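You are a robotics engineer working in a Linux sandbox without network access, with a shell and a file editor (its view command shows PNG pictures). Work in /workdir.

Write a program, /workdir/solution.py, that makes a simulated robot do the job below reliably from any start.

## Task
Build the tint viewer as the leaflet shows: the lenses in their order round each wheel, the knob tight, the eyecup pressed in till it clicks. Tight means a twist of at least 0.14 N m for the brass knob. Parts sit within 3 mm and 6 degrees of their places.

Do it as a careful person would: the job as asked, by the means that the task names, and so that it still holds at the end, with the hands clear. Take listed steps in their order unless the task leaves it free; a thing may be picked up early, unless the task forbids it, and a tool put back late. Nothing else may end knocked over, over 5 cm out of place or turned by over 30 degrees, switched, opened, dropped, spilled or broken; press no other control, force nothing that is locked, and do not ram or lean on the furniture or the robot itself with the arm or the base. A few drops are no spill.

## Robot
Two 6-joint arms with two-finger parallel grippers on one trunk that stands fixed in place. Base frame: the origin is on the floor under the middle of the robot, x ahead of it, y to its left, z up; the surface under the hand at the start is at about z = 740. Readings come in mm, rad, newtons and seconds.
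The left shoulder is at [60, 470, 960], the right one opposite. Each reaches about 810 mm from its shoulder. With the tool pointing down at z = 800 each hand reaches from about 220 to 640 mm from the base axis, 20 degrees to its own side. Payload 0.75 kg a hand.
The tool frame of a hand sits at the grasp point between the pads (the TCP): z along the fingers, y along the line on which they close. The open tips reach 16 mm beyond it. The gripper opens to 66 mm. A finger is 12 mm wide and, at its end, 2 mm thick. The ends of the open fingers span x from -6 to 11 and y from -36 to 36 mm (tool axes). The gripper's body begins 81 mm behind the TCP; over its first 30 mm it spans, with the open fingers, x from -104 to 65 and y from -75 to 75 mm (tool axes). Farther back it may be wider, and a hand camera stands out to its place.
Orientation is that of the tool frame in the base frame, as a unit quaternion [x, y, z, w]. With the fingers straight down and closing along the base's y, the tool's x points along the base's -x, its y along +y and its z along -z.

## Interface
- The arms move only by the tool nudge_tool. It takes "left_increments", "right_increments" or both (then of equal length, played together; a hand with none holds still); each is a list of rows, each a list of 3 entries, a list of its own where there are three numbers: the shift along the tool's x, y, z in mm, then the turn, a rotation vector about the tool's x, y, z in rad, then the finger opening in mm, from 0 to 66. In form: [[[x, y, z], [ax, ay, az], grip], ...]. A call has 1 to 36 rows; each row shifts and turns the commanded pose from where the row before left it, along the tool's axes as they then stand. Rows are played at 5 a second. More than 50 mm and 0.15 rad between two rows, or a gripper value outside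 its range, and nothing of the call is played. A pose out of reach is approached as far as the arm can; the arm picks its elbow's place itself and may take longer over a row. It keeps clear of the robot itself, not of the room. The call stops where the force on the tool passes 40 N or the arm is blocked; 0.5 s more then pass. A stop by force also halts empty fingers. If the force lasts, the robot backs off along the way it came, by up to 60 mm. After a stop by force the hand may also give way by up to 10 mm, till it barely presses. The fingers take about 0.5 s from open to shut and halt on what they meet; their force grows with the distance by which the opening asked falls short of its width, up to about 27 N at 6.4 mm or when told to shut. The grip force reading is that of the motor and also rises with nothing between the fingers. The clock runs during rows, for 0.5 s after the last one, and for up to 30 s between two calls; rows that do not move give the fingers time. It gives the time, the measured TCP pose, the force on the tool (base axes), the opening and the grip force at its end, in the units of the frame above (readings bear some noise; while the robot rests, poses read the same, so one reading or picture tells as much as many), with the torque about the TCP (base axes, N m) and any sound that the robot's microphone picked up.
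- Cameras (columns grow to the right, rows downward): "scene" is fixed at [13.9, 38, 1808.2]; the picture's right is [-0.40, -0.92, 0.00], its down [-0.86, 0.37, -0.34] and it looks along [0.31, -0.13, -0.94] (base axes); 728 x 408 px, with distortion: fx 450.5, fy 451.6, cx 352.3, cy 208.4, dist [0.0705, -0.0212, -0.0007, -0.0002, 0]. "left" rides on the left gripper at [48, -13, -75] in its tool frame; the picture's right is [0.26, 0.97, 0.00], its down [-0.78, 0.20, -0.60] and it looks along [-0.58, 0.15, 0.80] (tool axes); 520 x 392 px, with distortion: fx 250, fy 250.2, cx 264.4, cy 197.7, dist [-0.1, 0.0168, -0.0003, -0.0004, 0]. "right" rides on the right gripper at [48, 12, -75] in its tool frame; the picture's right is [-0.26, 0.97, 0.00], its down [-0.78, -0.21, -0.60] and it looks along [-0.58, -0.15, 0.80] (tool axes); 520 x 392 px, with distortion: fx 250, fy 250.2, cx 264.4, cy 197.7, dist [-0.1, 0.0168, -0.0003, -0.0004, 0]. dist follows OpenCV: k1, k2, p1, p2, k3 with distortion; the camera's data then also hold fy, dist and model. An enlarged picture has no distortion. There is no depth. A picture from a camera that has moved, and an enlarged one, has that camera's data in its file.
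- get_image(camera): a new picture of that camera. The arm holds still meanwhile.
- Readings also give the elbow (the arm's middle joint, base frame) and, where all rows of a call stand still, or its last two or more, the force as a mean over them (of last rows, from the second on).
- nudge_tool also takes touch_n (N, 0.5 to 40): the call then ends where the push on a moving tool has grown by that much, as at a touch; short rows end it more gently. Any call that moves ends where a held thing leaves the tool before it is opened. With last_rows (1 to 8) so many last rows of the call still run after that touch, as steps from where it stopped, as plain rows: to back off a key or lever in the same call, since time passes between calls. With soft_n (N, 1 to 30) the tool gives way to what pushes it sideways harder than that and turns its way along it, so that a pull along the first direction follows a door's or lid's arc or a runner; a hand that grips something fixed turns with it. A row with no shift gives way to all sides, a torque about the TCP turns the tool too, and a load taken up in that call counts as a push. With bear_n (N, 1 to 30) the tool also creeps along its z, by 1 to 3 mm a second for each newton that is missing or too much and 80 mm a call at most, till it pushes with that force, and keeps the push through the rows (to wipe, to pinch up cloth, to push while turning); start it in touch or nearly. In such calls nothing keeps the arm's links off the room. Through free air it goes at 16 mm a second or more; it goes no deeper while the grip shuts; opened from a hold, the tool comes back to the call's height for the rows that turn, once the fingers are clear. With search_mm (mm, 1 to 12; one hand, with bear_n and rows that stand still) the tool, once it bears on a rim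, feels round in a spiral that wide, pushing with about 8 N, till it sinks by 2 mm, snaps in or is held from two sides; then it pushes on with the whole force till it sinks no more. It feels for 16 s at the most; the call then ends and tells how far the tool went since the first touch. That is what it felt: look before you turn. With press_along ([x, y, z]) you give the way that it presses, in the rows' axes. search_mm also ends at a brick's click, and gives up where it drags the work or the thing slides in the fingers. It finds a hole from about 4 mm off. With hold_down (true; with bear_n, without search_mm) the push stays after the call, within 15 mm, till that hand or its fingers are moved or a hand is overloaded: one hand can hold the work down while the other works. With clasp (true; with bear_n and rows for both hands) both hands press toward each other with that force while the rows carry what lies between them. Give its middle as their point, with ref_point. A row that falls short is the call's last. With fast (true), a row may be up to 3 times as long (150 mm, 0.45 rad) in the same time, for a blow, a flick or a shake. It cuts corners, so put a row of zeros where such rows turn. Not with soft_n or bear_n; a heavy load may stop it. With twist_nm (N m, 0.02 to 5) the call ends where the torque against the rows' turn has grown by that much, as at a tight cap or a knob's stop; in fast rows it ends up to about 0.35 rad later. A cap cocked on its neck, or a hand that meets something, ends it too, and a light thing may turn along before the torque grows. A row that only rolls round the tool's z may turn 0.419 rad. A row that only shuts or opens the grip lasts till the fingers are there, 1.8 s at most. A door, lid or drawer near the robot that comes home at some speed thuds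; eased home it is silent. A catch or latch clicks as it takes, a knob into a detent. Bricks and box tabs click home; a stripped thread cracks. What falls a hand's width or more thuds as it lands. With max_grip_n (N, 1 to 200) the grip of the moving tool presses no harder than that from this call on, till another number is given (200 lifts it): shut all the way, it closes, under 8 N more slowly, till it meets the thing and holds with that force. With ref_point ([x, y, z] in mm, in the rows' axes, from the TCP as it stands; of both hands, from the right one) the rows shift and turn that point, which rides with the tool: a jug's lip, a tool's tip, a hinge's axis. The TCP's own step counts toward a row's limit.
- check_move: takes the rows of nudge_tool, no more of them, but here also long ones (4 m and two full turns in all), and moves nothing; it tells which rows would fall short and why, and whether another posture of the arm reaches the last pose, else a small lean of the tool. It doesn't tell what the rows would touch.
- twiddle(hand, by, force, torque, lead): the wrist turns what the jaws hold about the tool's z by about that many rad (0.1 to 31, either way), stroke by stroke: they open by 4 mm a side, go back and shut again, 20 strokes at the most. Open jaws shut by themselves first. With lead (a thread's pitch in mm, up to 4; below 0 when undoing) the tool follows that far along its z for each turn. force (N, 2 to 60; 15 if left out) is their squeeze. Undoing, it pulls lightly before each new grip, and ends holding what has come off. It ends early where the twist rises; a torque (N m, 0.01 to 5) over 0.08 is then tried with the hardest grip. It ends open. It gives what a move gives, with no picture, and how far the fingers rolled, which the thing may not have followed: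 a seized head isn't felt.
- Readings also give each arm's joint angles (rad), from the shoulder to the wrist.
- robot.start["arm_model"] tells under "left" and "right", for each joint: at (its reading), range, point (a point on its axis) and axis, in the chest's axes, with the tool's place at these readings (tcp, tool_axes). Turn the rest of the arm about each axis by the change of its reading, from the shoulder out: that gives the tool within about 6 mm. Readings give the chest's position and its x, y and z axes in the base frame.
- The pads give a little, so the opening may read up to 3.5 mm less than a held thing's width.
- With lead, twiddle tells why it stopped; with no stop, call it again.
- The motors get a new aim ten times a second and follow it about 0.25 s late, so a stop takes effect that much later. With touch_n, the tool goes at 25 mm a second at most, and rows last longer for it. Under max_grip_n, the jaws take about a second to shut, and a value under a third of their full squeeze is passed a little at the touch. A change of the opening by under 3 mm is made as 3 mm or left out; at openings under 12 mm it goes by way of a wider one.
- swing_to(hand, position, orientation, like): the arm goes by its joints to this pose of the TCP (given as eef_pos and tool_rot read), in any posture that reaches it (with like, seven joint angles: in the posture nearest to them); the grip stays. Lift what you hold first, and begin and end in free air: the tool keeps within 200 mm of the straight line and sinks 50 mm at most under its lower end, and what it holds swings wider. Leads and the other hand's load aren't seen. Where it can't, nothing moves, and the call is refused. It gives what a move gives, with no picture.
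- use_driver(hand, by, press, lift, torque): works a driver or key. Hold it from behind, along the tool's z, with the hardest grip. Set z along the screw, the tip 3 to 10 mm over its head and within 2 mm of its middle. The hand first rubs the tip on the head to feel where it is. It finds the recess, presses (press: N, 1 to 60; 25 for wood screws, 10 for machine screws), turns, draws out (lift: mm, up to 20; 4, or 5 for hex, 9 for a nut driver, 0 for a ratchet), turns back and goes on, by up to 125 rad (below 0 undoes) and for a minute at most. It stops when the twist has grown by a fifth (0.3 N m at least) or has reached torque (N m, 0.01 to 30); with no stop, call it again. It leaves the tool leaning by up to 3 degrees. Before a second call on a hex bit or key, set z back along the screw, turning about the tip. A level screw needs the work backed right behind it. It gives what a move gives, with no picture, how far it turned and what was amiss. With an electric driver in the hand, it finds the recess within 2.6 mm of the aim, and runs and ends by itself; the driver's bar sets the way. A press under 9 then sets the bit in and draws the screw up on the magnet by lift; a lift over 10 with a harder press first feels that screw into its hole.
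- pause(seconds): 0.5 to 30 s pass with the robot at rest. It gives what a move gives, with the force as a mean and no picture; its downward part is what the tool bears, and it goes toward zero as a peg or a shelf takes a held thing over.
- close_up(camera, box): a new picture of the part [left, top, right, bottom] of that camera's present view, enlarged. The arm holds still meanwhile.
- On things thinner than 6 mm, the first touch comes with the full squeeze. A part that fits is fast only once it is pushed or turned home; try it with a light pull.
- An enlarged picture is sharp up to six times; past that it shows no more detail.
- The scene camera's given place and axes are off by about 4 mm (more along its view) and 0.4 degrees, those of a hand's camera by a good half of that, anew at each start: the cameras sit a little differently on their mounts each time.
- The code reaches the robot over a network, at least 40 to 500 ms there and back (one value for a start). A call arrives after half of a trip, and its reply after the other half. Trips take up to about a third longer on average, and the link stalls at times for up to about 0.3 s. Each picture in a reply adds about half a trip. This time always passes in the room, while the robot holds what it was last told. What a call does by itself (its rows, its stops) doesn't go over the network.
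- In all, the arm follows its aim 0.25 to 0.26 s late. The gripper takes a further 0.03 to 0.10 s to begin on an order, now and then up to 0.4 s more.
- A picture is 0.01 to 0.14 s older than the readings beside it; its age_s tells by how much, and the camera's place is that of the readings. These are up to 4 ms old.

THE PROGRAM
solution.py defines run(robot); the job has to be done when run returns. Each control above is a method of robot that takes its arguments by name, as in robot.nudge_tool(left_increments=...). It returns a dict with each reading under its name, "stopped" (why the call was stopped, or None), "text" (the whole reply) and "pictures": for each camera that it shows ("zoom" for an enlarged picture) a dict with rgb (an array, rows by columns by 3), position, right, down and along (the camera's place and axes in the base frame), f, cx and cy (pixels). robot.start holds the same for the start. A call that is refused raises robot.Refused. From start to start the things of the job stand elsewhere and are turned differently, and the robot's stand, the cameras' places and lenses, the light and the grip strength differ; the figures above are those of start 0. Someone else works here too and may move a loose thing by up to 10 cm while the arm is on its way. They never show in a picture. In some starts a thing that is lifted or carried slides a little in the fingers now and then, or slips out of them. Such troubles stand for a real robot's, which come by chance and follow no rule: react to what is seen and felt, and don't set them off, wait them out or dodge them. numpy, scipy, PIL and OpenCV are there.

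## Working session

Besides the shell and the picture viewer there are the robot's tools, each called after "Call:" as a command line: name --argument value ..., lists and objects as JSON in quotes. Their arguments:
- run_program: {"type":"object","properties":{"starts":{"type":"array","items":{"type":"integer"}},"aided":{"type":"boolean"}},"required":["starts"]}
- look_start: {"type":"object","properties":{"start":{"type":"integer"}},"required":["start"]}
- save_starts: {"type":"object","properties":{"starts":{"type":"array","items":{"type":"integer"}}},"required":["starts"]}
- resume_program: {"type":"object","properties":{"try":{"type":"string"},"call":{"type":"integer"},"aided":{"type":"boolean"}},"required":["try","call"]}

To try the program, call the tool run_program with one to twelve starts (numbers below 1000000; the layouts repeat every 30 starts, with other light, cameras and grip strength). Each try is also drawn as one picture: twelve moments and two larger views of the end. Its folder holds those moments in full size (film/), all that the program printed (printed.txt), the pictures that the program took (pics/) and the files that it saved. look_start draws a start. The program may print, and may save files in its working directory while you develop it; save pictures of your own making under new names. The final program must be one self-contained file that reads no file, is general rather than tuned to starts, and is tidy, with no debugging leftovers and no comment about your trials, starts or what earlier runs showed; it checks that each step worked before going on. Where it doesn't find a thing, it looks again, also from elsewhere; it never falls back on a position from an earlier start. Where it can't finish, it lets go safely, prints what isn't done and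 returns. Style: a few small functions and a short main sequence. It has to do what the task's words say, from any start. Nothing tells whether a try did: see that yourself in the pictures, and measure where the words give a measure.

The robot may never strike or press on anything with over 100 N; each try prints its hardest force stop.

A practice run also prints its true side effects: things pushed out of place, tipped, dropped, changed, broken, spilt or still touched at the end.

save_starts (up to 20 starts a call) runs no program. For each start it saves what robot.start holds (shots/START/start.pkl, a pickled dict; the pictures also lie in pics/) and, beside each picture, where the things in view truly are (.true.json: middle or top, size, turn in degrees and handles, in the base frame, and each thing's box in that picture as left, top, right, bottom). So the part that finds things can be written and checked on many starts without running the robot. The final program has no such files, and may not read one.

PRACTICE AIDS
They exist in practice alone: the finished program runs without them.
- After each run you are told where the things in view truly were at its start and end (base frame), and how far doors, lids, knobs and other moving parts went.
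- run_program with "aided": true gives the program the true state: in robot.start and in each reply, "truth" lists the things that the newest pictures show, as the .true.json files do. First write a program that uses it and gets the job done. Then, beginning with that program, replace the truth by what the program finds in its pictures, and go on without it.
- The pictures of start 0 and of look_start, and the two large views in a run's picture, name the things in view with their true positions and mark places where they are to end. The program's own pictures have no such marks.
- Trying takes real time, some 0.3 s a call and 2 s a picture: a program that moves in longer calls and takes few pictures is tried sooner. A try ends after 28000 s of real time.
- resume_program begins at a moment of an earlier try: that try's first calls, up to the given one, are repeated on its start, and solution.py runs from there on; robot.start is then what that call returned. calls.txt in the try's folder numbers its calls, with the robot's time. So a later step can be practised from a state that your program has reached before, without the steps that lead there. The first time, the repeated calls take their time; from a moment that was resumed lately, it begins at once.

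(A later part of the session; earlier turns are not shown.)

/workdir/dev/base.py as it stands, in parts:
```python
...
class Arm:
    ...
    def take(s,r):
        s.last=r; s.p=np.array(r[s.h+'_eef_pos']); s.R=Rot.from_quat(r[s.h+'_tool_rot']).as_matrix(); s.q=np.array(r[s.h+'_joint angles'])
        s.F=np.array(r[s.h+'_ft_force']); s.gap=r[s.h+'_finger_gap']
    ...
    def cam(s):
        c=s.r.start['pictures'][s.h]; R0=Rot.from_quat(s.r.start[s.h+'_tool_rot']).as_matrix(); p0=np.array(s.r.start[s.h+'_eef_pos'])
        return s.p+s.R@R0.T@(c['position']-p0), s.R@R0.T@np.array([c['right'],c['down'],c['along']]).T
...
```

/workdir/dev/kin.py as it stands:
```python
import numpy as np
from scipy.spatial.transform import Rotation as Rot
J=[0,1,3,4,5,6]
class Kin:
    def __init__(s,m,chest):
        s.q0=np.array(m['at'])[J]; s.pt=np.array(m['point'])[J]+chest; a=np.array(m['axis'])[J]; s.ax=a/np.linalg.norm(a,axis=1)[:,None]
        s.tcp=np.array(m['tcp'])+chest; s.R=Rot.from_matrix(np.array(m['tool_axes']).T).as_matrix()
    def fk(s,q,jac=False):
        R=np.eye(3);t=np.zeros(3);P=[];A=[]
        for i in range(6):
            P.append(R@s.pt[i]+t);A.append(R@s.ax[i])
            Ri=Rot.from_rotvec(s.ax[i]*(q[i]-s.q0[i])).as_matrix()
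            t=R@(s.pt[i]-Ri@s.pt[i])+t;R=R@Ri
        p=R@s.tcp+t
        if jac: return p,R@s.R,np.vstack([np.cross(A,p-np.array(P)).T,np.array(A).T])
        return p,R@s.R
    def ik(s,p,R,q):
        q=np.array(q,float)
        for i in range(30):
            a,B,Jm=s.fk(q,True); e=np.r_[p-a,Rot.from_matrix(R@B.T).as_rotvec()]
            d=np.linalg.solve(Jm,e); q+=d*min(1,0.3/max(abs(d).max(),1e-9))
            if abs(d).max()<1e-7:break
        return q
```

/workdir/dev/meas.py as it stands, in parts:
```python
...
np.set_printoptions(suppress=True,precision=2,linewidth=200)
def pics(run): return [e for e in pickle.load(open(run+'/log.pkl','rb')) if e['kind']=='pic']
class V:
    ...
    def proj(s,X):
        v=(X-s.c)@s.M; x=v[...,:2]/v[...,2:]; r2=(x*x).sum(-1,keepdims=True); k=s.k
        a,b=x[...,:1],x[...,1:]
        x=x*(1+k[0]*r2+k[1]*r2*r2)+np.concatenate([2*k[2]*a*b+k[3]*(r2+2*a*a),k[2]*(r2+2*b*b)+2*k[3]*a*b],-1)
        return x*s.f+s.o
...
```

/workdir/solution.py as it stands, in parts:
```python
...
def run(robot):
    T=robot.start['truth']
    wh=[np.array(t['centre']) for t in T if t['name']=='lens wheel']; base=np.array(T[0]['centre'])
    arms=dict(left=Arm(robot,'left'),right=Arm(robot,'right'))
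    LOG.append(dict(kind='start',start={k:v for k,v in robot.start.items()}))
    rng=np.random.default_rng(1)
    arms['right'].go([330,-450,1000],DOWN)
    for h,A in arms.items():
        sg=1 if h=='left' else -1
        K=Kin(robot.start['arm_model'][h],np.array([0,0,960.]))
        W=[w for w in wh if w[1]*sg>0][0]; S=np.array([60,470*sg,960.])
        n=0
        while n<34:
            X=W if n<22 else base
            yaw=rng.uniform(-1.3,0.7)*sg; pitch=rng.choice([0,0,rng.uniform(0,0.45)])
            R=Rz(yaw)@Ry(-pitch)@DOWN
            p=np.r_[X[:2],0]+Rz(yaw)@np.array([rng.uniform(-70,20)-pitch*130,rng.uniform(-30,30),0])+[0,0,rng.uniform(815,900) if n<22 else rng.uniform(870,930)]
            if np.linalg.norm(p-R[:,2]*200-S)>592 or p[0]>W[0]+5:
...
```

View /workdir/v/a.png

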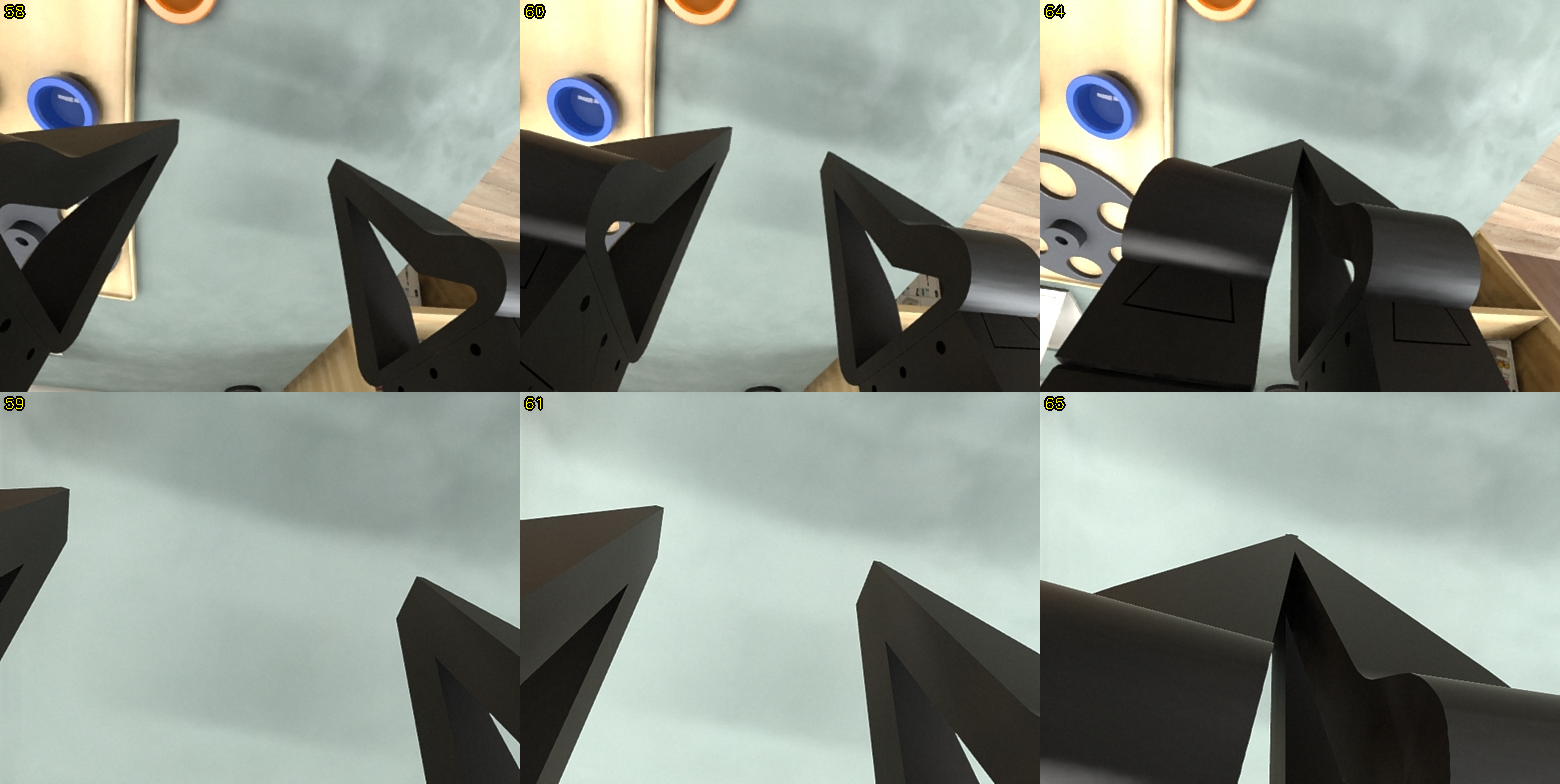

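```bash
cd /workdir; mkdir -p src; cat > src/a_geo.py <<'EOF'
"""Builds the tint viewer with two soft arms, guided by the hand cameras. Lengths in mm, angles in rad."""
import itertools

import cv2
import numpy as np
from scipy.optimize import linear_sum_assignment
from scipy.spatial.transform import Rotation

inv, norm = np.linalg.inv, np.linalg.norm


# ---------------------------------------------------------------- frames

def frame(shift=(0, 0, 0), turn=(0, 0, 0)):
    """A 4 x 4 pose from a shift and a rotation vector."""
    T = np.eye(4)
    T[:3, :3] = cv2.Rodrigues(np.array(turn, float))[0]
    T[:3, 3] = shift
    return T


def upright(x, y, z, yaw=0.0):
    return frame((x, y, z), (0, 0, yaw))


def moved(T, points):
    return np.asarray(points, float) @ T[:3, :3].T + T[:3, 3]


def stepped(T, step):
    """T shifted, and turned about its own origin, by six numbers in the outer axes."""
    out = frame(T[:3, 3] + step[:3], step[3:])
    out[:3, :3] = out[:3, :3] @ T[:3, :3]
    return out


def difference(A, B):
    """The step that takes pose B to pose A."""
    return np.r_[A[:3, 3] - B[:3, 3], Rotation.from_matrix(A[:3, :3] @ B[:3, :3].T).as_rotvec()]


def heading(T):
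    return np.arctan2(T[1, 0], T[0, 0])


def tilt(T):
    return np.arccos(np.clip(T[2, 2], -1, 1))


def wrapped(angle, period=2 * np.pi):
    return (angle + period / 2) % period - period / 2


def polar(radius, angle):
    return np.array([radius * np.cos(angle), radius * np.sin(angle)])

EOF
cat > src/b_shapes.py <<'EOF'

# ---------------------------------------------------------------- shapes

def arc(x, y, z, r, start=0.0, end=2 * np.pi):
    """Points and tangents along a level arc."""
    n = int(np.clip(r * 2.5, 20, 120) * (end - start) / (2 * np.pi)) + 1
    a = start + (np.arange(n) + 0.5) * (end - start) / n
    return np.c_[x + r * np.cos(a), y + r * np.sin(a), z + 0 * a, -np.sin(a), np.cos(a), 0 * a]


def line(a, b, spacing=4.0):
    a, b = np.array(a, float), np.array(b, float)
    n = max(3, int(norm(b - a) / spacing))
    share = (np.arange(n)[:, None] + 0.5) / n
    return np.c_[a + (b - a) * share, np.tile((b - a) / norm(b - a), (n, 1))]


def outline(x0, x1, half, z, corner=0.0):
    """The edges of a level rectangle with rounded corners."""
    parts = [line((x0 + corner, s * half, z), (x1 - corner, s * half, z)) for s in (-1, 1)]
    parts += [line((x, corner - half, z), (x, half - corner, z)) for x in (x0, x1)]
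    centres = [(x1 - corner, half - corner), (x0 + corner, half - corner),
               (x0 + corner, corner - half), (x1 - corner, corner - half)]
    parts += [arc(*c, z, corner, k * np.pi / 2, (k + 1) * np.pi / 2) for k, c in enumerate(centres) if corner]
    return np.vstack(parts)


class Shape:
    """A part as fixed edges plus upright drums (x, y, r, z0, z1, holes) that have side edges and hide things."""

    def __init__(self, edges, drums, sides=True):
        self.fixed, self.drums, self.sides = np.vstack(edges), drums, sides

    def edges(self, eye):
        parts = [self.fixed]
        for x, y, r, z0, z1, _ in self.drums if self.sides else ():
            away = eye[:2] - (x, y)
            if norm(away) > 1.3 * r and z1 - z0 > 6:
                for s in (-1, 1):
                    p = (x, y) + polar(r, np.arctan2(away[1], away[0]) + s * np.arccos(r / norm(away)))
                    parts.append(line((*p, z0 + 1), (*p, z1 - 1), 2.5))
        return np.vstack(parts)

    def hides(self, points, eye, margin=-0.35):
        """Which of the points, in the part's frame, lie behind it as seen from the eye."""
        hidden = np.zeros(len(points), bool)
        ray = eye - points
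        rise = np.where(abs(ray[:, 2]) < 1e-6, 1e-6, ray[:, 2])
        for x, y, r, z0, z1, holes in self.drums:
            span = np.sort([(z0 - margin - points[:, 2]) / rise, (z1 + margin - points[:, 2]) / rise], 0).clip(0, 1)
            a, b = (points[:, :2] + ray[:, :2] * s[:, None] for s in span)
            share = (((x, y) - a) * (b - a)).sum(1) / (((b - a) ** 2).sum(1) + 1e-9)
            hit = (span[1] > span[0]) & (norm(a + (b - a) * share.clip(0, 1)[:, None] - (x, y), axis=1) < r + margin)
            for hx, hy, hr in holes:
                hit &= np.maximum(norm(a - (hx, hy), axis=1), norm(b - (hx, hy), axis=1)) > hr - margin
            hidden |= hit
        return hidden


SEATS = [polar(54, k * np.pi / 3) for k in range(6)]
POST = 97.0
BASE = Shape([outline(-75, 115, 75, 0), outline(36.5, 72.3, 17.8, 0), arc(0, 0, 0, 5), arc(POST, 0, 0, 8),
              arc(0, 0, 80, 3.1), arc(POST, 0, 60.3, 8), arc(POST, 0, 73, 3)],
             [(0, 0, 5, 0, 68, []), (0, 0, 3.7, 68, 80, []), (POST, 0, 8, 0, 60.4, []), (POST, 0, 4, 60.4, 73, [])])
WHEEL = Shape([arc(0, 0, 4.7, 80), arc(0, 0, 0.2, 79.9), arc(0, 0, 17.8, 14.9), arc(0, 0, 17.7, 5.3)]
              + [arc(*c, z, r) for c in SEATS for z, r in ((4.6, 17.25), (0.4, 17.3))],
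              [(0, 0, 80, 0, 5, [(*c, 17.2) for c in SEATS]), (0, 0, 15, 5, 18, [])])
LENS = Shape([arc(0, 0, 13.8, 19.75), arc(0, 0, 14, 15.45), arc(0, 0, 12.3, 14), arc(0, 0, 5.5, 20)],
             [(0, 0, 20, 5.2, 14, [(0, 0, 15.3)]), (0, 0, 16.6, 0.8, 5.2, [])])
SPACER = Shape([arc(0, 0, 7.75, 12.85), arc(0, 0, 7.05, 5.3), arc(0, 0, 0.3, 13)], [(0, 0, 13, 0, 8, [(0, 0, 6)])])
KNOB = Shape([arc(0, 0, 12, 13.5), arc(0, 0, 10.5, 15), arc(0, 0, 0, 14.7)], [(0, 0, 15, 0, 10.6, [])])
EYECUP = Shape([arc(0, 0, 30.7, 20.6), arc(0, 0, 31, 18.4), arc(0, 0, 5.3, 21)],
               [(0, 0, 21, 5.2, 31, []), (0, 0, 17, 0.8, 5.2, [])])
BRIDGE_HOLES = [(0, 0, 5.1), (54, 0, 17.2), (POST, 0, 4.3)]
BRIDGE = Shape([outline(-15.3, 110.9, 22.9, 7.8, 14.3)] + [arc(x, y, 7.7, r) for x, y, r in BRIDGE_HOLES],
               [(x, 0, 23, 0, 8, BRIDGE_HOLES) for x in np.linspace(6, 90, 8)], sides=False)

EOF
cat > dev/calib1.py <<'EOF'
import sys;sys.path.insert(0,'dev')
exec(open('src/a_geo.py').read()+open('src/b_shapes.py').read())
import pickle
from meas import V,pics
from kin import Kin,J
np.set_printoptions(suppress=True,precision=2,linewidth=200)
def vis(v,shape,T):
    eye=moved(inv(T),v.c);E=shape.edges(eye);E=E[~shape.hides(E[:,:3],eye)]
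    return E
def un(v,T,E):
    u=v.proj(moved(T,E[:,:3]));t=v.proj(moved(T,E[:,:3]+.01*E[:,3:]))-u;t/=norm(t,axis=1)[:,None];return u,np.c_[-t[:,1],t[:,0]]
def fit(v,shape,T,ranges=(8,6,4,3,2,2)):
    for r in ranges:
        E=vis(v,shape,T);u,n=un(v,T,E);off,ok=v.edges(u,n,r);ok&=~v.mask[u[:,1].clip(0,391).astype(int),u[:,0].clip(0,519).astype(int)]
        Jm=np.array([((v.proj(moved(stepped(T,s*1e-3),E[:,:3]))-u)*n).sum(1)/1e-3 for s in np.eye(6)]).T[ok];o=off[ok];d=np.zeros(6)
        for k in range(6):
            w=1/(1+((o-Jm@d)/max(.3,r/(2+k)))**2);H=Jm.T@(Jm*w[:,None])+np.diag([.001]*3+[10]*3);d=np.linalg.solve(H,Jm.T@(w*o))
        T=stepped(T,d)
    return T,(abs(o-Jm@d)<.6).sum(),len(E),H
def search(v,shape,T,R=24,yaws=(0,)):
    im=cv2.GaussianBlur(v.img,(0,0),1.5);gx=cv2.Sobel(im,-1,1,0)/8;gy=cv2.Sobel(im,-1,0,1)/8;gx[v.mask]=0;gy[v.mask]=0;best=[]
    g=np.arange(-R,R+1,2.);D=np.array([[a,b,c] for a in g for b in g for c in(-8,0,8)])
    for y in yaws:
        T1=stepped(T,np.r_[0,0,0,0,0,y]);E=vis(v,shape,T1)[::4];u,n=un(v,T1,E);U=v.proj(moved(T1,E[:,:3])[None]+D[:,None]).astype(np.float32)
        s=np.minimum(norm(cv2.remap(gx,U[...,0],U[...,1],1)*n[:,0,None]+cv2.remap(gy,U[...,0],U[...,1],1)*n[:,1,None],axis=2),12).mean(1)
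        best.append((s.max(),stepped(T1,np.r_[D[s.argmax()],0,0,0])))
    return max(best,key=lambda b:b[0])[1]
run=sys.argv[1];L=pickle.load(open(run+'/log.pkl','rb'));S=L[0]['start'];out=[];corr={};lastmove=None;prevq=None
for e in L[1:]:
    if e['kind']=='move':
        lastmove=e;continue
    if e['tag'] not in('wheel','base'):continue
    h=e['h'];sg=1 if h=='left' else -1;v=V(e['pic'])
    m=np.zeros((392,520),np.uint8)
    for P in ([[0,120],[186,108],[186,150],[75,365],[0,392]],[[322,170],[338,148],[520,235],[520,392],[355,392]]):
        P=np.array(P); 
        if h=='right':P=P*[-1,1]+[528,0]
        cv2.fillPoly(m,[P],1)
    v.mask=m>0
    if e['tag']=='wheel': t=[t for t in S['truth'] if t['name']=='lens wheel' and t['centre'][1]*sg>0][0];T0=upright(*t['centre'][:2],745,np.radians(t['yaw']+90));sh=WHEEL
    else: t=S['truth'][0];a=np.radians(t['yaw']+90);T0=upright(*(t['centre'][:2]-polar(20,a)),755,a);sh=BASE
    C=np.eye(4);C[:3,:3]=v.M;C[:3,3]=v.c
    best=None
    for G in ([corr[h]] if h in corr else [])+[np.zeros(6)]:
        piv=frame(v.c);T=piv@frame(G[:3],G[3:])@inv(piv)@T0
        r=fit(v,sh,search(v,sh,T,yaws=(-.06,0,.06)))
        if best is None or r[1]>best[1]:best=r
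        if r[1]>0.4*r[2]:break
    T,good,n,H=best
    D=inv(frame(v.c))@T@inv(T0)@frame(v.c)
    if good>.3*n:corr[h]=difference(D,np.eye(4))
    out.append(dict(h=h,tag=e['tag'],T=T,T0=T0,C=C,H=H,good=good,n=n,r=e['r'],cp=lastmove['cp'],cR=lastmove['cR']))
    d=difference(T,T0);print(h,e['tag'],good,n,d[:3],np.degrees(d[3:]),np.array(e['r'][h+'_joint angles'])[J])
pickle.dump((S['arm_model'],out),open(run.replace('runs/','/tmp/')+'.cal','wb'))
EOF
(python3 dev/calib1.py runs/005_start1 > /tmp/c1.txt &) ; time python3 dev/calib1.py runs/005_start9 > /tmp/c9.txt; grep right /tmp/c9.txt
```

```text
right wheel 498 637 [-4.55  2.95 -6.17] [ 2.58  1.7  -2.38] [ 0.6   0.35  1.73 -0.07  0.9   0.47]
right wheel 378 637 [-0.57  0.79 -3.45] [ 2.74  1.47 -2.73] [ 0.51  0.48  1.71 -0.06  0.83  0.45]
right wheel 436 633 [-2.67  1.29 -4.84] [ 2.74  1.53 -2.45] [0.55 0.6  1.5  0.01 1.03 1.16]
right wheel 449 636 [2.61 6.68 1.8 ] [ 3.06  1.24 -2.49] [ 0.33  0.25  1.86  0.26  0.8  -0.76]
right wheel 427 631 [ 2.36  2.4  -0.24] [ 2.71  1.2  -2.89] [ 0.38  0.43  1.81  0.22  0.72 -0.76]
right wheel 411 630 [2.69 1.94 0.08] [ 2.71  1.18 -2.89] [ 0.37  0.46  1.8   0.21  0.72 -0.76]
right wheel 426 629 [ 2.29  2.44 -0.09] [ 2.7   1.22 -2.9 ] [ 0.38  0.44  1.8   0.22  0.72 -0.76]
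right wheel 403 628 [2.07 2.3  0.13] [ 2.69  1.26 -2.89] [ 0.38  0.45  1.78  0.21  0.73 -0.76]
right wheel 421 628 [2.36 1.95 0.27] [ 2.7   1.17 -2.92] [ 0.38  0.45  1.8   0.22  0.72 -0.77]
right wheel 404 630 [2.16 2.79 0.22] [ 2.78  1.27 -2.81] [ 0.38  0.43  1.8   0.21  0.73 -0.76]
right wheel 423 629 [2.51 2.12 0.11] [ 2.7   1.17 -2.92] [ 0.38  0.45  1.8   0.22  0.73 -0.76]
right wheel 413 629 [ 2.3   2.16 -0.01] [ 2.72  1.23 -2.9 ] [ 0.38  0.45  1.79  0.21  0.73 -0.76]
right wheel 415 629 [2.23 2.58 0.08] [ 2.77  1.27 -2.86] [ 0.38  0.46  1.78  0.22  0.74 -0.76]
right wheel 413 629 [ 2.25  2.05 -0.14] [ 2.71  1.22 -2.9 ] [ 0.39  0.46  1.78  0.2   0.73 -0.75]
right wheel 417 629 [2.32 2.24 0.18] [ 2.7   1.19 -2.9 ] [ 0.38  0.44  1.8   0.22  0.72 -0.76]
right wheel 415 629 [2.45 2.33 0.23] [ 2.72  1.23 -2.89] [ 0.38  0.44  1.8   0.22  0.73 -0.75]
right wheel 415 629 [2.34 2.41 0.21] [ 2.71  1.2  -2.9 ] [ 0.38  0.44  1.8   0.21  0.73 -0.76]
right wheel 459 635 [-1.88  4.99 -0.91] [ 2.93  1.52 -2.5 ] [ 0.42  0.44  1.67  0.02  1.04 -0.79]
right wheel 497 641 [-5.45  7.18 -5.05] [ 2.66  1.72 -1.7 ] [0.53 0.55 1.32 0.01 1.27 1.14]
right wheel 472 630 [-4.71  6.05 -4.04] [ 3.06  1.49 -2.23] [ 0.52  0.54  1.47  0.01  1.15 -0.25]
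right wheel 443 631 [-3.43  3.08 -3.57] [ 2.89  1.71 -2.63] [ 0.51  0.48  1.66  0.01  1.01 -0.64]
right wheel 415 639 [-2.19  8.93  1.11] [ 3.41  1.48 -2.03] [ 0.36  0.42  1.56  0.01  1.17 -0.9 ]
right wheel 469 637 [-5.18  2.26 -6.28] [ 2.68  1.81 -2.33] [ 0.62  0.32  1.75 -0.12  0.98  0.88]
right wheel 392 635 [-2.24  7.52 -1.59] [ 3.45  1.52 -2.17] [0.44 0.42 1.59 0.01 1.09 0.07]
right wheel 408 632 [-2.3   7.15 -1.62] [ 3.45  1.46 -2.22] [0.44 0.44 1.57 0.01 1.1  0.07]
right wheel 409 636 [-2.53  7.72 -1.86] [ 3.43  1.59 -2.11] [0.45 0.41 1.58 0.01 1.11 0.07]
right wheel 399 633 [-2.48  7.51 -2.04] [ 3.43  1.55 -2.13] [0.45 0.43 1.56 0.01 1.11 0.07]
right wheel 412 635 [-2.3   7.39 -1.66] [ 3.48  1.54 -2.17] [0.44 0.42 1.58 0.01 1.1  0.07]
right wheel 386 635 [-2.47  7.62 -1.68] [ 3.43  1.57 -2.12] [0.44 0.42 1.57 0.01 1.1  0.07]
right wheel 415 635 [-2.03  6.63 -1.44] [ 3.45  1.56 -2.24] [0.44 0.43 1.59 0.01 1.09 0.07]
right wheel 415 637 [-2.18  6.73 -1.8 ] [ 3.43  1.58 -2.2 ] [0.45 0.43 1.59 0.01 1.09 0.08]
right wheel 408 635 [-2.08  6.83 -1.56] [ 3.48  1.56 -2.24] [0.44 0.43 1.59 0.02 1.09 0.06]
right wheel 412 633 [-1.91  7.09 -1.58] [ 3.47  1.49 -2.23] [0.44 0.43 1.58 0.02 1.09 0.07]
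right wheel 399 636 [-2.56  7.53 -1.57] [ 3.4   1.59 -2.14] [0.44 0.41 1.59 0.01 1.09 0.07]
right wheel 396 637 [-2.39  7.43 -1.87] [ 3.4   1.54 -2.16] [0.44 0.41 1.59 0.01 1.09 0.08]
right wheel 398 637 [-2.39  7.62 -1.73] [ 3.43  1.58 -2.14] [0.44 0.41 1.59 0.01 1.09 0.06]
right wheel 431 622 [-2.73  2.69 -4.31] [ 2.72  1.63 -2.35] [0.53 0.59 1.48 0.01 1.07 0.79]
right wheel 438 619 [-4.06  3.4  -4.02] [ 2.92  1.7  -2.52] [ 0.53  0.51  1.6   0.01  1.04 -0.73]
right wheel 444 633 [-3.32  1.86 -4.91] [ 2.82  1.6  -2.44] [ 0.57  0.4   1.73 -0.01  1.    0.78]
right wheel 478 633 [-4.56  4.29 -5.37] [ 2.89  1.69 -2.23] [0.57 0.52 1.5  0.01 1.11 0.38]
right wheel 465 635 [-4.37  3.59 -5.27] [ 2.74  1.6  -2.23] [0.56 0.5  1.53 0.01 1.12 0.93]
right wheel 429 628 [ 0.55  0.53 -2.27] [ 2.67  1.46 -2.95] [ 0.46  0.45  1.81  0.1   0.73 -0.41]
right wheel 379 629 [ 1.72  0.1  -1.04] [ 2.58  1.36 -3.05] [ 0.41  0.41  1.89  0.12  0.78 -0.86]
right wheel 390 631 [ 1.06  1.5  -1.26] [ 2.9   1.33 -2.78] [ 0.42  0.43  1.8   0.02  0.91 -0.16]
right wheel 416 630 [-2.35  5.24 -2.85] [ 3.13  1.36 -2.23] [ 0.48  0.46  1.57 -0.02  1.06  0.68]
right wheel 473 635 [-1.18  4.17 -1.61] [ 2.9   1.51 -2.63] [ 0.44  0.41  1.74  0.08  0.92 -0.51]
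right base 304 395 [-5.49  3.15 -4.24] [ 1.7   3.11 -1.13] [ 1.06  0.65  1.14 -0.03  1.13  0.12]
right base 302 394 [-8.63  5.85 -2.29] [ 1.9   3.12 -0.54] [ 1.    0.73  0.89 -0.02  1.36  0.11]
right base 307 394 [-4.52  3.55 -2.48] [ 1.84  2.96 -1.05] [ 1.01  0.78  0.99 -0.03  1.16  0.12]
right base 281 389 [ 0.83 -1.94 -5.14] [ 1.28  2.86 -1.92] [ 1.11  0.57  1.45 -0.3   0.77  0.7 ]
right base 300 390 [ -5.45  -1.6  -10.16] [ 1.08  3.25 -0.87] [ 1.21  0.77  0.95 -0.25  1.33  1.24]
right base 305 393 [-5.59  5.04 -1.54] [ 2.01  2.96 -0.95] [ 0.99  0.7   1.06  0.    1.16 -0.04]
right base 302 389 [-2.15  2.58 -2.92] [ 1.66  2.87 -1.6 ] [ 1.03  0.52  1.42 -0.02  0.88  0.04]
right base 318 392 [-7.46  4.84 -0.78] [ 2.05  3.03 -0.42] [ 0.96  0.89  0.72 -0.    1.53 -0.3 ]
right base 300 394 [-6.42  3.94 -2.59] [ 1.88  3.1  -0.54] [ 1.01  0.89  0.75 -0.    1.51  0.05]
right base 251 393 [-8.17  3.87 -4.25] [ 1.82  3.23 -0.37] [ 1.05  0.89  0.71 -0.01  1.55 -0.11]
right base 297 385 [-4.97 -0.65 -8.63] [ 1.29  3.19 -1.13] [ 1.18  0.74  1.05 -0.15  1.19  0.69]
right base 298 395 [-3.68  0.46 -6.25] [ 1.54  3.09 -1.28] [ 1.1   0.73  1.11 -0.09  1.19  0.5 ]
real	0m18.672s
user	0m15.227s
sys	0m3.083s
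```

```bash
cd /workdir; cat > dev/calib2.py <<'EOF'
import sys;sys.path.insert(0,'dev')
exec(open('src/a_geo.py').read())
import pickle
from kin import Kin,J
from scipy.optimize import least_squares
np.set_printoptions(suppress=True,precision=2,linewidth=200)
def FK(K,q):
    p,R=K.fk(q);T=np.eye(4);T[:3,:3]=R;T[:3,3]=p;return T
def grav(K,q):
    p,R,Jm=K.fk(q,True)
    # torque about each joint of a unit weight near the wrist
    c=p-R[:,2]*130; return np.array([Jm[2,i]+np.cross(Jm[3:,i],c-p)[2] for i in range(6)])/500
for f in sys.argv[1:]:
  AM,O=pickle.load(open(f,'rb'))
  for h in('left','right'):
    K=Kin(AM[h],np.array([0,0,960.]));obs=[o for o in O if o['h']==h and o['good']>.45*o['n']]
    for o in obs:
        q=np.array(o['r'][h+'_joint angles'])[J];R=Rotation.from_quat(o['r'][h+'_tool_rot']).as_matrix();o['q']=q
        o['Tt']=np.eye(4);o['Tt'][:3,:3]=R;o['Tt'][:3,3]=o['r'][h+'_eef_pos'];o['g']=grav(K,q);o['e']=K.ik(o['cp'],o['cR'],q)-q
        o['F']=FK(K,q)
    qm=np.mean([o['q'] for o in obs],0)
    for name,use in (('offs',''),('+grav','g'),('+gain','k'),('+gr+gain','gk'),('+err','ge'),('+base','gb'),('all','gkeb')):
        def res(z):
            r=[]
            for o in obs:
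                dq=z[:6]*1e-3+(z[24:30]*1e-3*o['g'] if 'g' in use else 0)+(z[30:36]*1e-3*(o['q']-qm) if 'k' in use else 0)+(z[36:42]*1e-2*o['e'] if 'e' in use else 0)
                C=FK(K,o['q']+dq)@inv(o['F'])@o['C']@frame(z[6:9],z[9:12]*1e-3)
                if 'b' in use: B=frame(K.pt[1]);C=B@frame(z[42:45],z[45:48]*1e-3)@inv(B)@C
                k=12 if o['tag']=='wheel' else 18
                d=difference(C@inv(o['C'])@o['T'],stepped(o['T0'],np.r_[z[k:k+3],0,0,z[k+3]*1e-3]))
                r.append(np.r_[d[:3],d[3:]*300])
            pri=z/np.r_[[40]*6,[2]*3,[4]*3,.3,.3,.1,5,1,1,.3,.3,.1,5,1,1,[30]*6,[20]*6,[30]*6,[3]*3,[10]*3]*.25
            return np.r_[np.ravel(r),pri]
        s=least_squares(res,np.zeros(48),max_nfev=6);r=s.fun[:-48].reshape(-1,6);z=s.x
        print(f[-8:],h,name,len(obs),'rms',r.std(0),'off',z[:6].round(0),'cam',z[6:12].round(1),*[z[a:a+6].round(0) for a,c in((24,'g'),(30,'k'),(36,'e'),(42,'b')) if c in use])
EOF
(python3 dev/calib2.py /tmp/005_start1.cal > /tmp/o1 &); python3 dev/calib2.py /tmp/005_start9.cal; sleep 15; cat /tmp/o1
```

```text
art9.cal left offs 58 rms [2.5  3.14 3.31 5.42 7.7  3.79] off [-12.   0.   0. -16.   4.   8.] cam [-0.1  2.  -1.4 -8.8 14.5  0.7]
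art9.cal left +grav 58 rms [2.5  3.14 3.31 5.42 7.7  3.79] off [-12.   0.   0. -16.   4.   8.] cam [-0.1  2.  -1.4 -8.8 14.5  0.7] [ 0. -0. -0.  0. -0.  0.]
art9.cal left +gain 58 rms [2.49 3.12 3.32 5.38 7.74 3.72] off [-12.   0.   0. -16.   4.   8.] cam [-0.   1.9 -1.5 -8.7 14.5  0.7] [-1.  0. -1. -0.  0.  0.]
art9.cal left +gr+gain 58 rms [2.49 3.12 3.32 5.38 7.74 3.72] off [-12.   0.   0. -16.   4.   8.] cam [-0.1  2.  -1.5 -8.8 14.5  0.7] [ 0. -0. -0.  0. -0.  0.] [-1.  0. -1. -0.  0.  0.]
art9.cal left +err 58 rms [2.5  3.14 3.3  5.42 7.7  3.79] off [-12.   0.   0. -16.   4.   8.] cam [-0.1  2.  -1.5 -8.8 14.4  0.7] [ 0. -0. -0.  0. -0.  0.] [ 0. -0.  0. -1.  0. -0.]
art9.cal left +base 58 rms [2.16 2.81 3.59 5.39 7.73 3.76] off [ -9.   1.   1. -12.   3.   7.] cam [-1.1  0.5 -2.  -6.5 11.7  0.1] [ 0. -0. -0.  0. -0.  0.] [ 1. -0.  2. 14. -7.  9.]
art9.cal left all 58 rms [2.15 2.81 3.59 5.37 7.73 3.71] off [ -9.   1.   1. -12.   3.   7.] cam [-1.1  0.5 -2.  -6.5 11.7  0. ] [ 0. -0. -0.  0. -0.  0.] [-1.  0. -0. -0.  0.  0.] [ 0.  0.  0. -1.  0. -0.] [ 1. -0.  2. 14. -7.  9.]
art9.cal right offs 58 rms [1.56 1.4  1.41 2.49 2.8  2.09] off [  5.  -1.  -0. -23.   0.  -8.] cam [  1.4   1.1  -1.7  -2.9  -6.6 -14.5]
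art9.cal right +grav 58 rms [1.57 1.39 1.39 2.46 2.8  2.09] off [  5.  -0.   0. -23.   0.  -8.] cam [  1.4   1.   -1.6  -2.7  -6.7 -14.5] [ 0.  1.  0. -0. -0.  0.]
art9.cal right +gain 58 rms [1.48 1.45 1.37 2.41 2.73 1.96] off [  5.  -1.  -0. -23.   0.  -8.] cam [  1.4   1.1  -1.7  -2.8  -6.7 -14.5] [-1. -0.  1.  0. -1.  1.]
art9.cal right +gr+gain 58 rms [1.49 1.44 1.35 2.38 2.73 1.96] off [  5.  -0.   0. -23.   0.  -8.] cam [  1.4   1.   -1.6  -2.7  -6.7 -14.5] [ 0.  1.  0. -0. -0.  0.] [-1. -0.  1.  0. -1.  1.]
art9.cal right +err 58 rms [1.56 1.38 1.38 2.42 2.81 2.07] off [  5.  -0.   0. -23.   0.  -8.] cam [  1.4   1.   -1.6  -2.7  -6.6 -14.4] [ 0.  1.  0. -0. -0.  0.] [-0.  0. -0.  3.  0. -1.]
art9.cal right +base 58 rms [1.63 1.52 1.78 2.52 2.71 2.15] off [  5.  -0.   0. -20.   1.  -7.] cam [  1.5   0.8  -1.3  -2.1  -4.9 -11.9] [-0.  1.  0. -0. -0.  0.] [  1.  -0.   1. -12.  -8.   5.]
art9.cal right all 58 rms [1.49 1.59 1.69 2.36 2.58 2.  ] off [  5.  -0.   0. -20.   1.  -7.] cam [  1.4   0.8  -1.2  -2.1  -4.9 -11.9] [ 0.  1.  0. -0. -0.  0.] [-1. -1.  2.  0. -1.  1.] [-0.  0. -0.  2.  0. -1.] [  1.  -0.   1. -12.  -8.   5.]
art1.cal left offs 58 rms [1.47 1.46 1.72 2.27 3.56 1.28] off [-2. -6. -6. 23. -7.  7.] cam [  3.6   0.4  -0.3   3.2  -2.5 -10.4]
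art1.cal left +grav 58 rms [1.49 1.46 1.75 2.21 3.5  1.27] off [-2. -5. -4. 24. -6.  7.] cam [  3.7  -0.4   0.5   3.8  -2.2 -10.2] [ 0.  5.  3. -0.  0.  0.]
art1.cal left +gain 58 rms [1.42 1.34 1.81 2.09 3.58 1.29] off [-2. -6. -6. 23. -7.  7.] cam [  3.5   0.3  -0.2   3.2  -2.6 -10.5] [ 1. -1.  2. -0. -1.  0.]
art1.cal left +gr+gain 58 rms [1.44 1.37 1.86 2.08 3.53 1.27] off [-2. -5. -4. 23. -6.  7.] cam [  3.6  -0.4   0.6   3.8  -2.3 -10.3] [ 0.  5.  3. -0.  0.  0.] [ 1. -1.  2.  0. -1. -0.]
art1.cal left +err 58 rms [1.49 1.46 1.74 2.21 3.5  1.27] off [-2. -5. -4. 24. -6.  7.] cam [  3.7  -0.4   0.5   3.8  -2.2 -10.2] [-0.  5.  3. -0.  0.  0.] [ 0. -0.  1. -1. -0.  0.]
art1.cal left +base 58 rms [1.39 1.34 1.93 1.9  3.09 1.24] off [-3. -4. -4. 20. -6.  5.] cam [ 3.8  0.5  0.6  1.4 -0.2 -7.2] [ 0.  4.  3. -0.  0.  0.] [ -3.  -1.  -3. -14.   6.   3.]
art1.cal left all 58 rms [1.34 1.27 1.96 1.82 3.11 1.22] off [-3. -4. -5. 20. -6.  5.] cam [ 3.8  0.5  0.7  1.5 -0.3 -7.3] [ 0.  4.  3. -0.  0.  0.] [ 1. -0.  1. -0. -1. -0.] [ 0. -1.  1. -1. -0.  0.] [ -3.  -1.  -3. -14.   6.   3.]
art1.cal right offs 58 rms [5.83 4.75 5.42 2.65 6.81 3.04] off [  8.  -1.  -2. -21.  -1. -12.] cam [  2.1   0.7   0.6  -3.4   1.8 -13.6]
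art1.cal right +grav 58 rms [5.83 4.72 5.44 2.61 6.83 3.04] off [  8.  -1.  -2. -21.  -1. -12.] cam [  2.1   0.6   0.6  -3.3   1.8 -13.6] [-0.  1.  1.  0.  0. -0.]
art1.cal right +gain 58 rms [5.8  4.71 5.37 2.7  6.85 3.  ] off [  8.  -1.  -2. -20.  -1. -12.] cam [  2.1   0.7   0.5  -3.4   1.8 -13.6] [-0.  1. -1.  0.  0. -1.]
art1.cal right +gr+gain 58 rms [5.8  4.68 5.39 2.66 6.86 3.  ] off [  8.  -1.  -2. -20.  -1. -12.] cam [  2.1   0.6   0.6  -3.3   1.8 -13.6] [-0.  1.  1.  0.  0. -0.] [-0.  1. -1.  0.  0. -1.]
art1.cal right +err 58 rms [5.82 4.71 5.43 2.59 6.83 3.03] off [  8.  -1.  -2. -20.  -1. -12.] cam [  2.1   0.6   0.6  -3.3   1.8 -13.6] [-0.  1.  1.  0.  0. -0.] [-0. -0. -0.  2.  0. -1.]
art1.cal right +base 58 rms [5.93 4.64 5.81 2.69 6.83 3.14] off [  8.  -1.  -1. -18.  -1. -11.] cam [  2.4  -0.1   0.4  -2.7   2.  -11.9] [-0.  0.  1.  0.  0. -0.] [  3.  -3.   1. -10.  -6.   8.]
art1.cal right all 58 rms [5.91 4.61 5.77 2.71 6.85 3.09] off [  8.  -1.  -1. -18.  -1. -11.] cam [  2.3  -0.1   0.4  -2.7   2.  -11.9] [ 0.  0.  1.  0.  0. -0.] [-0.  0. -1.  0.  0. -0.] [-0. -0. -0.  2.  0. -0.] [  3.  -3.   1. -10.  -6.   8.]
```

```bash
cd /workdir; python3 - <<'EOF'
s=open('dev/calib2.py').read()
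s=s.replace("s=least_squares(res,np.zeros(48),max_nfev=6);r=s.fun[:-48].reshape(-1,6);z=s.x",
"""z=np.zeros(48);w=np.ones(len(obs))
        for it in range(5):
            r0=res(z)
            if it in(0,1): Jm=np.array([(res(z+e*.01)-r0)/.01 for e in np.eye(48)]).T
            if it>0: w=1/(1+(norm(r0[:-48].reshape(-1,6),axis=1)/(12/it**1.5))**2)
            W=np.r_[np.repeat(w,6),np.ones(48)];z=z-np.linalg.solve(Jm.T@(Jm*W[:,None]),Jm.T@(W*r0))
        r=res(z)[:-48].reshape(-1,6);r=r[norm(r,axis=1)<4]""").replace("len(obs),'rms'","len(r),'rms'")
open('dev/calib2.py','w').write(s)
EOF
python3 dev/calib2.py /tmp/005_start1.cal > /tmp/o1 & python3 dev/calib2.py /tmp/005_start9.cal; wait; cat /tmp/o1
```

```text
art9.cal left offs 57 rms [0.42 0.77 0.73 0.8  0.64 0.3 ] off [  33.   12.  -12. -101.   23.  123.] cam [ 3.7  2.6 -2.8 -2.   6.4  2.3]
art9.cal left +grav 57 rms [0.48 0.83 0.71 0.6  0.59 0.28] off [  34.   10.  -27. -101.   23.  122.] cam [ 3.7  2.5 -2.6 -1.1  6.7  2.2] [  0.  -2. -29.  35.  -3.  -0.]
art9.cal left +gain 58 rms [0.49 0.66 0.75 0.78 0.7  0.33] off [  35.   16.  -14. -102.   21.  124.] cam [ 4.2  2.8 -4.  -1.   7.1  2.5] [-12.  -1.   0.   8.   3.  -1.]
art9.cal left +gr+gain 58 rms [0.48 0.65 0.74 0.63 0.58 0.39] off [  36.  -50.   -5. -102.   27.  121.] cam [ 4.4  1.8 -2.3  0.1  6.5  1.8] [  0. -83.  24. -41. -17.  -0.] [ -9. -35.  12.   6.  10.  -2.]
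art9.cal left +err 57 rms [0.48 0.77 0.66 0.52 0.65 0.27] off [  34.   11.  -29. -101.   24.  123.] cam [ 3.6  2.5 -2.7 -0.9  6.8  2.4] [  0.  -1. -31.  39.   1.  -0.] [  0.  -6.  -5. -13.  -6.  -3.]
art9.cal left +base 58 rms [0.21 0.28 0.22 0.39 0.42 0.24] off [ 28.  -0.   6. -93.  24. 120.] cam [ 4.   3.9 -4.3  2.2  4.8  0.9] [ 0. -4. 12. 16. 22. -0.] [ 5. -5. -3.  7. -9. -2.]
art9.cal left all 58 rms [0.21 0.26 0.2  0.37 0.41 0.2 ] off [ 28.   7.   4. -93.  22. 121.] cam [ 4.   3.4 -3.7  2.   4.7  0.9] [  0.   7.   3. -16.   7.  -0.] [2. 8. 2. 4. 2. 1.] [-2. -1.  1. -8. -2. -4.] [ 5. -5. -2.  8. -8. -2.]
art9.cal right offs 58 rms [0.22 0.2  0.27 0.76 0.51 0.19] off [ 24.   1.  -4. -64.   1.  14.] cam [ 0.   1.  -3.1  1.5 -4.1 -3.2]
art9.cal right +grav 58 rms [0.19 0.17 0.19 0.73 0.56 0.19] off [ 23.  12.  -8. -63.   1.  13.] cam [ 0.1  1.4 -3.5  0.8 -4.1 -3.3] [  0.   9.  -6. -35.  22.   0.]
art9.cal right +gain 58 rms [0.18 0.2  0.16 0.73 0.55 0.19] off [ 24.   4.  -5. -64.  -0.  14.] cam [-0.1  1.5 -3.7  0.9 -3.9 -3.2] [-1.  1.  5. -2.  6.  0.]
art9.cal right +gr+gain 58 rms [0.18 0.18 0.16 0.72 0.54 0.2 ] off [ 24.  10. -10. -63.  -1.  14.] cam [-0.1  1.6 -3.8  0.9 -3.8 -3.2] [  0.   6.  -9. -62. -18.   0.] [-1.  5.  7.  4.  8.  0.]
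art9.cal right +err 58 rms [0.22 0.19 0.18 0.71 0.46 0.2 ] off [ 23.  13.  -9. -62.   1.  12.] cam [-0.   1.5 -3.8  0.4 -3.9 -3. ] [ 0.  9. -7.  6. 28.  0.] [ 2. -1. -1. 13. -0.  5.]
art9.cal right +base 58 rms [0.19 0.15 0.18 0.68 0.37 0.19] off [ 20. -15.   0. -64.   6.  10.] cam [-0.2  2.9 -5.9  0.3 -3.8 -3.1] [ 0. -3.  5. 55. 34.  0.] [ 0.  2. -6. -4.  7.  1.]
art9.cal right all 58 rms [0.18 0.17 0.16 0.64 0.36 0.21] off [ 20. -23.   3. -65.   6.  10.] cam [-0.3  3.1 -6.1  0.6 -3.7 -3. ] [  0. -11.  12. -22.   9.   0.] [ 0. -1.  3. 10.  4.  0.] [-1. -2. -1. -3.  1. -0.] [ 0.  2. -6. -5.  9.  1.]
art1.cal left offs 58 rms [0.3  0.42 0.69 0.76 0.5  0.3 ] off [-16. -14.  17.  60. -32. -19.] cam [ 0.4  1.2 -1.3 -5.   5.   2.1]
art1.cal left +grav 58 rms [0.37 0.38 0.57 0.66 0.42 0.31] off [-16. -17.  37.  59. -33. -20.] cam [ 0.7  1.3 -1.5 -5.   4.3  1.9] [  0.  -2.  31. -16.  59.   0.]
art1.cal left +gain 58 rms [0.33 0.32 0.61 0.8  0.45 0.31] off [-18. -17.  20.  60. -32. -20.] cam [ 0.2  0.9 -0.5 -4.9  5.   2.2] [8. 6. 6. 1. 7. 2.]
art1.cal left +gr+gain 58 rms [0.29 0.34 0.6  0.68 0.44 0.35] off [-17.  25.  21.  60. -35. -19.] cam [ 0.2  1.6 -1.7 -5.4  4.9  2.5] [  0.  44.  -4. -20.  74.   0.] [ 6. 21. -3.  5. -4.  2.]
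art1.cal left +err 58 rms [0.36 0.38 0.55 0.63 0.43 0.31] off [-16. -18.  38.  60. -33. -21.] cam [ 0.6  1.4 -1.5 -5.1  4.3  2.1] [  0.  -3.  32. -21.  60.   0.] [ 3.  2. -1.  9. -1.  2.]
art1.cal left +base 58 rms [0.21 0.22 0.19 0.45 0.35 0.28] off [-16.  -5.   0.  55. -26. -19.] cam [ 0.   3.5 -3.1 -4.9  5.8  3.7] [ 0.  3.  0. 59. 41. -0.] [-5.  4. -3. -3.  7.  1.]
art1.cal left all 58 rms [0.19 0.21 0.19 0.45 0.34 0.27] off [-14.  -6.  -4.  54. -27. -18.] cam [ 0.1  3.5 -3.2 -4.6  5.8  3.7] [ 0. -1. -2. 14. 49.  0.] [-3. -2.  3.  6.  2. -0.] [-1.  1. -1. -3. -2. -5.] [-6.  4. -3. -3.  7.  1.]
art1.cal right offs 58 rms [0.27 0.31 0.27 0.33 0.58 0.2 ] off [  44.    4.   -4. -109.   -1.  -20.] cam [ 0.1  0.2 -0.3 -3.6  1.   0.2]
art1.cal right +grav 58 rms [0.26 0.32 0.26 0.33 0.55 0.2 ] off [  44.    8.   -5. -109.   -1.  -19.] cam [ 0.2  0.4 -0.4 -3.4  0.7 -0. ] [ 0.  2.  0. 20. 20.  0.]
art1.cal right +gain 58 rms [0.29 0.29 0.26 0.32 0.51 0.23] off [  44.    7.   -5. -110.   -3.  -20.] cam [ 0.3  0.6 -1.1 -3.1  0.6 -0.1] [-2.  3.  5.  6.  5.  1.]
art1.cal right +gr+gain 58 rms [0.27 0.29 0.25 0.34 0.5  0.23] off [  44.    3.  -11. -110.   -3.  -20.] cam [ 0.3  0.6 -1.1 -3.1  0.5 -0. ] [  0.  -5. -11. -13.  35.   0.] [-2.  2.  6.  7.  4.  1.]
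art1.cal right +err 58 rms [0.27 0.33 0.26 0.32 0.54 0.19] off [  44.    8.   -5. -110.   -1.  -19.] cam [ 0.2  0.3 -0.4 -3.3  0.7 -0. ] [ 0.  2.  0. 20. 21.  0.] [-3. -1. -1. -5. -3.  0.]
art1.cal right +base 58 rms [0.2  0.21 0.2  0.3  0.44 0.19] off [  36.    8.    2. -107.    2.  -21.] cam [ 0.6  2.3 -2.4 -0.8  1.   0.3] [ 0.  2. 17. 50. 55.  0.] [-1.  2. -5. -1. -5.  2.]
art1.cal right all 58 rms [0.19 0.2  0.18 0.3  0.42 0.17] off [  36.    0.    5. -107.    2.  -22.] cam [ 0.6  2.2 -2.2 -0.9  0.9  0.2] [ 0. -4. 19. -7. 63.  0.] [ 2. -1.  1.  6. -0.  1.] [-4. -1. -3. -6. -4. -1.] [-1.  2. -5. -1. -4.  2.]
```

```bash
cd /workdir
cat > /tmp/t.py <<'EOF'
import sys;sys.path.insert(0,'dev')
from kin import *;import pickle
import matplotlib; matplotlib.use('Agg'); import matplotlib.pyplot as plt
fig,ax=plt.subplots(4,6,figsize=(18,10));k=0
for run in('005_start9','005_start1'):
  L=pickle.load(open(f'runs/{run}/log.pkl','rb'));S=L[0]['start']
  for h in('left','right'):
    K=Kin(S['arm_model'][h],np.array([0,0,960.]));D=[];E=[];Q=[];qp=np.array(S[h+'_joint angles'])[J]
    for e in L[1:]:
        if e['kind']!='move' or e['h']!=h:continue
        q=np.array(e['r'][h+'_joint angles'])[J];qc=K.ik(e['cp'],e['cR'],q)
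        p=e['cp'].copy();R=e['cR'].copy()
        row=[r for r in e['rows'] if np.any(r[0]) or np.any(r[1])]
        if not row: continue
        R=R@Rot.from_rotvec(row[-1][1]).as_matrix().T;p=p-R@row[-1][0]
        D.append(qc-K.ik(p,R,q));E.append(qc-q);Q.append(K.fk(q,True)[2][2])
    D=np.array(D);E=np.array(E);Q=np.array(Q)
    for j in range(6): ax[k,j].scatter(D[:,j].clip(-.1,.1)*1e3,E[:,j]*1e3,c=Q[:,j],s=12);ax[k,j].grid()
    k+=1
plt.tight_layout();plt.savefig('v/a.png',dpi=80)
EOF
python3 /tmp/t.py
```

```text
Traceback (most recent call last):
  File "/tmp/t.py", line 3, in <module>
    import matplotlib; matplotlib.use('Agg'); import matplotlib.pyplot as plt
    ^^^^^^^^^^^^^^^^^
ModuleNotFoundError: No module named 'matplotlib'
```

```bash
cd /workdir; cat > dev/plot.py <<'EOF'
import cv2,numpy as np
def panel(series,w=260,h=220,title='',lines=False):
    im=np.full((h,w,3),255,np.uint8);X=np.concatenate([s[0] for s in series]);Y=np.concatenate([s[1] for s in series])
    x0,x1,y0,y1=X.min(),X.max()+1e-9,Y.min(),Y.max()+1e-9
    f=lambda x,y:(int(30+(x-x0)/(x1-x0)*(w-36)),int(h-16-(y-y0)/(y1-y0)*(h-32)))
    if y0<0<y1:cv2.line(im,f(x0,0),f(x1,0),(200,200,200))
    if x0<0<x1:cv2.line(im,f(0,y0),f(0,y1),(200,200,200))
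    for s,c in zip(series,[(200,0,0),(0,0,220),(0,150,0),(0,150,200),(150,0,150),(0,0,0)]):
        P=[f(a,b) for a,b in zip(s[0],s[1])]
        for p in P:cv2.circle(im,p,2,c,-1)
        if lines:cv2.polylines(im,[np.array(P)],False,c)
    for t,p in((f'{y1:.3g}',(0,22)),(f'{y0:.3g}',(0,h-16)),(f'{x0:.3g}',(30,h-3)),(f'{x1:.3g}',(w-35,h-3)),(title,(70,11))):cv2.putText(im,t,p,0,.38,(0,0,0))
    return im
def grid(P,cols,out='v/a.png'):
    while len(P)%cols:P.append(np.full_like(P[0],255))
    cv2.imwrite(out,np.vstack([np.hstack(P[i:i+cols]) for i in range(0,len(P),cols)]))
EOF
python3 - <<'EOF'
s=open('/tmp/t.py').read()
s=s.replace("import matplotlib; matplotlib.use('Agg'); import matplotlib.pyplot as plt","from plot import *").replace("fig,ax=plt.subplots(4,6,figsize=(18,10));k=0","P=[];k=0")
s=s.replace("ax[k,j].scatter(D[:,j].clip(-.1,.1)*1e3,E[:,j]*1e3,c=Q[:,j],s=12);ax[k,j].grid()","P.append(panel([(D[:,j].clip(-.1,.1)*1e3,E[:,j]*1e3)],title=f'{run[4:]} {h} j{j}'))").replace("plt.tight_layout();plt.savefig('v/a.png',dpi=80)","grid(P,6)")
open('/tmp/t.py','w').write(s)
EOF
python3 /tmp/t.py
```

```text
(no output)
```

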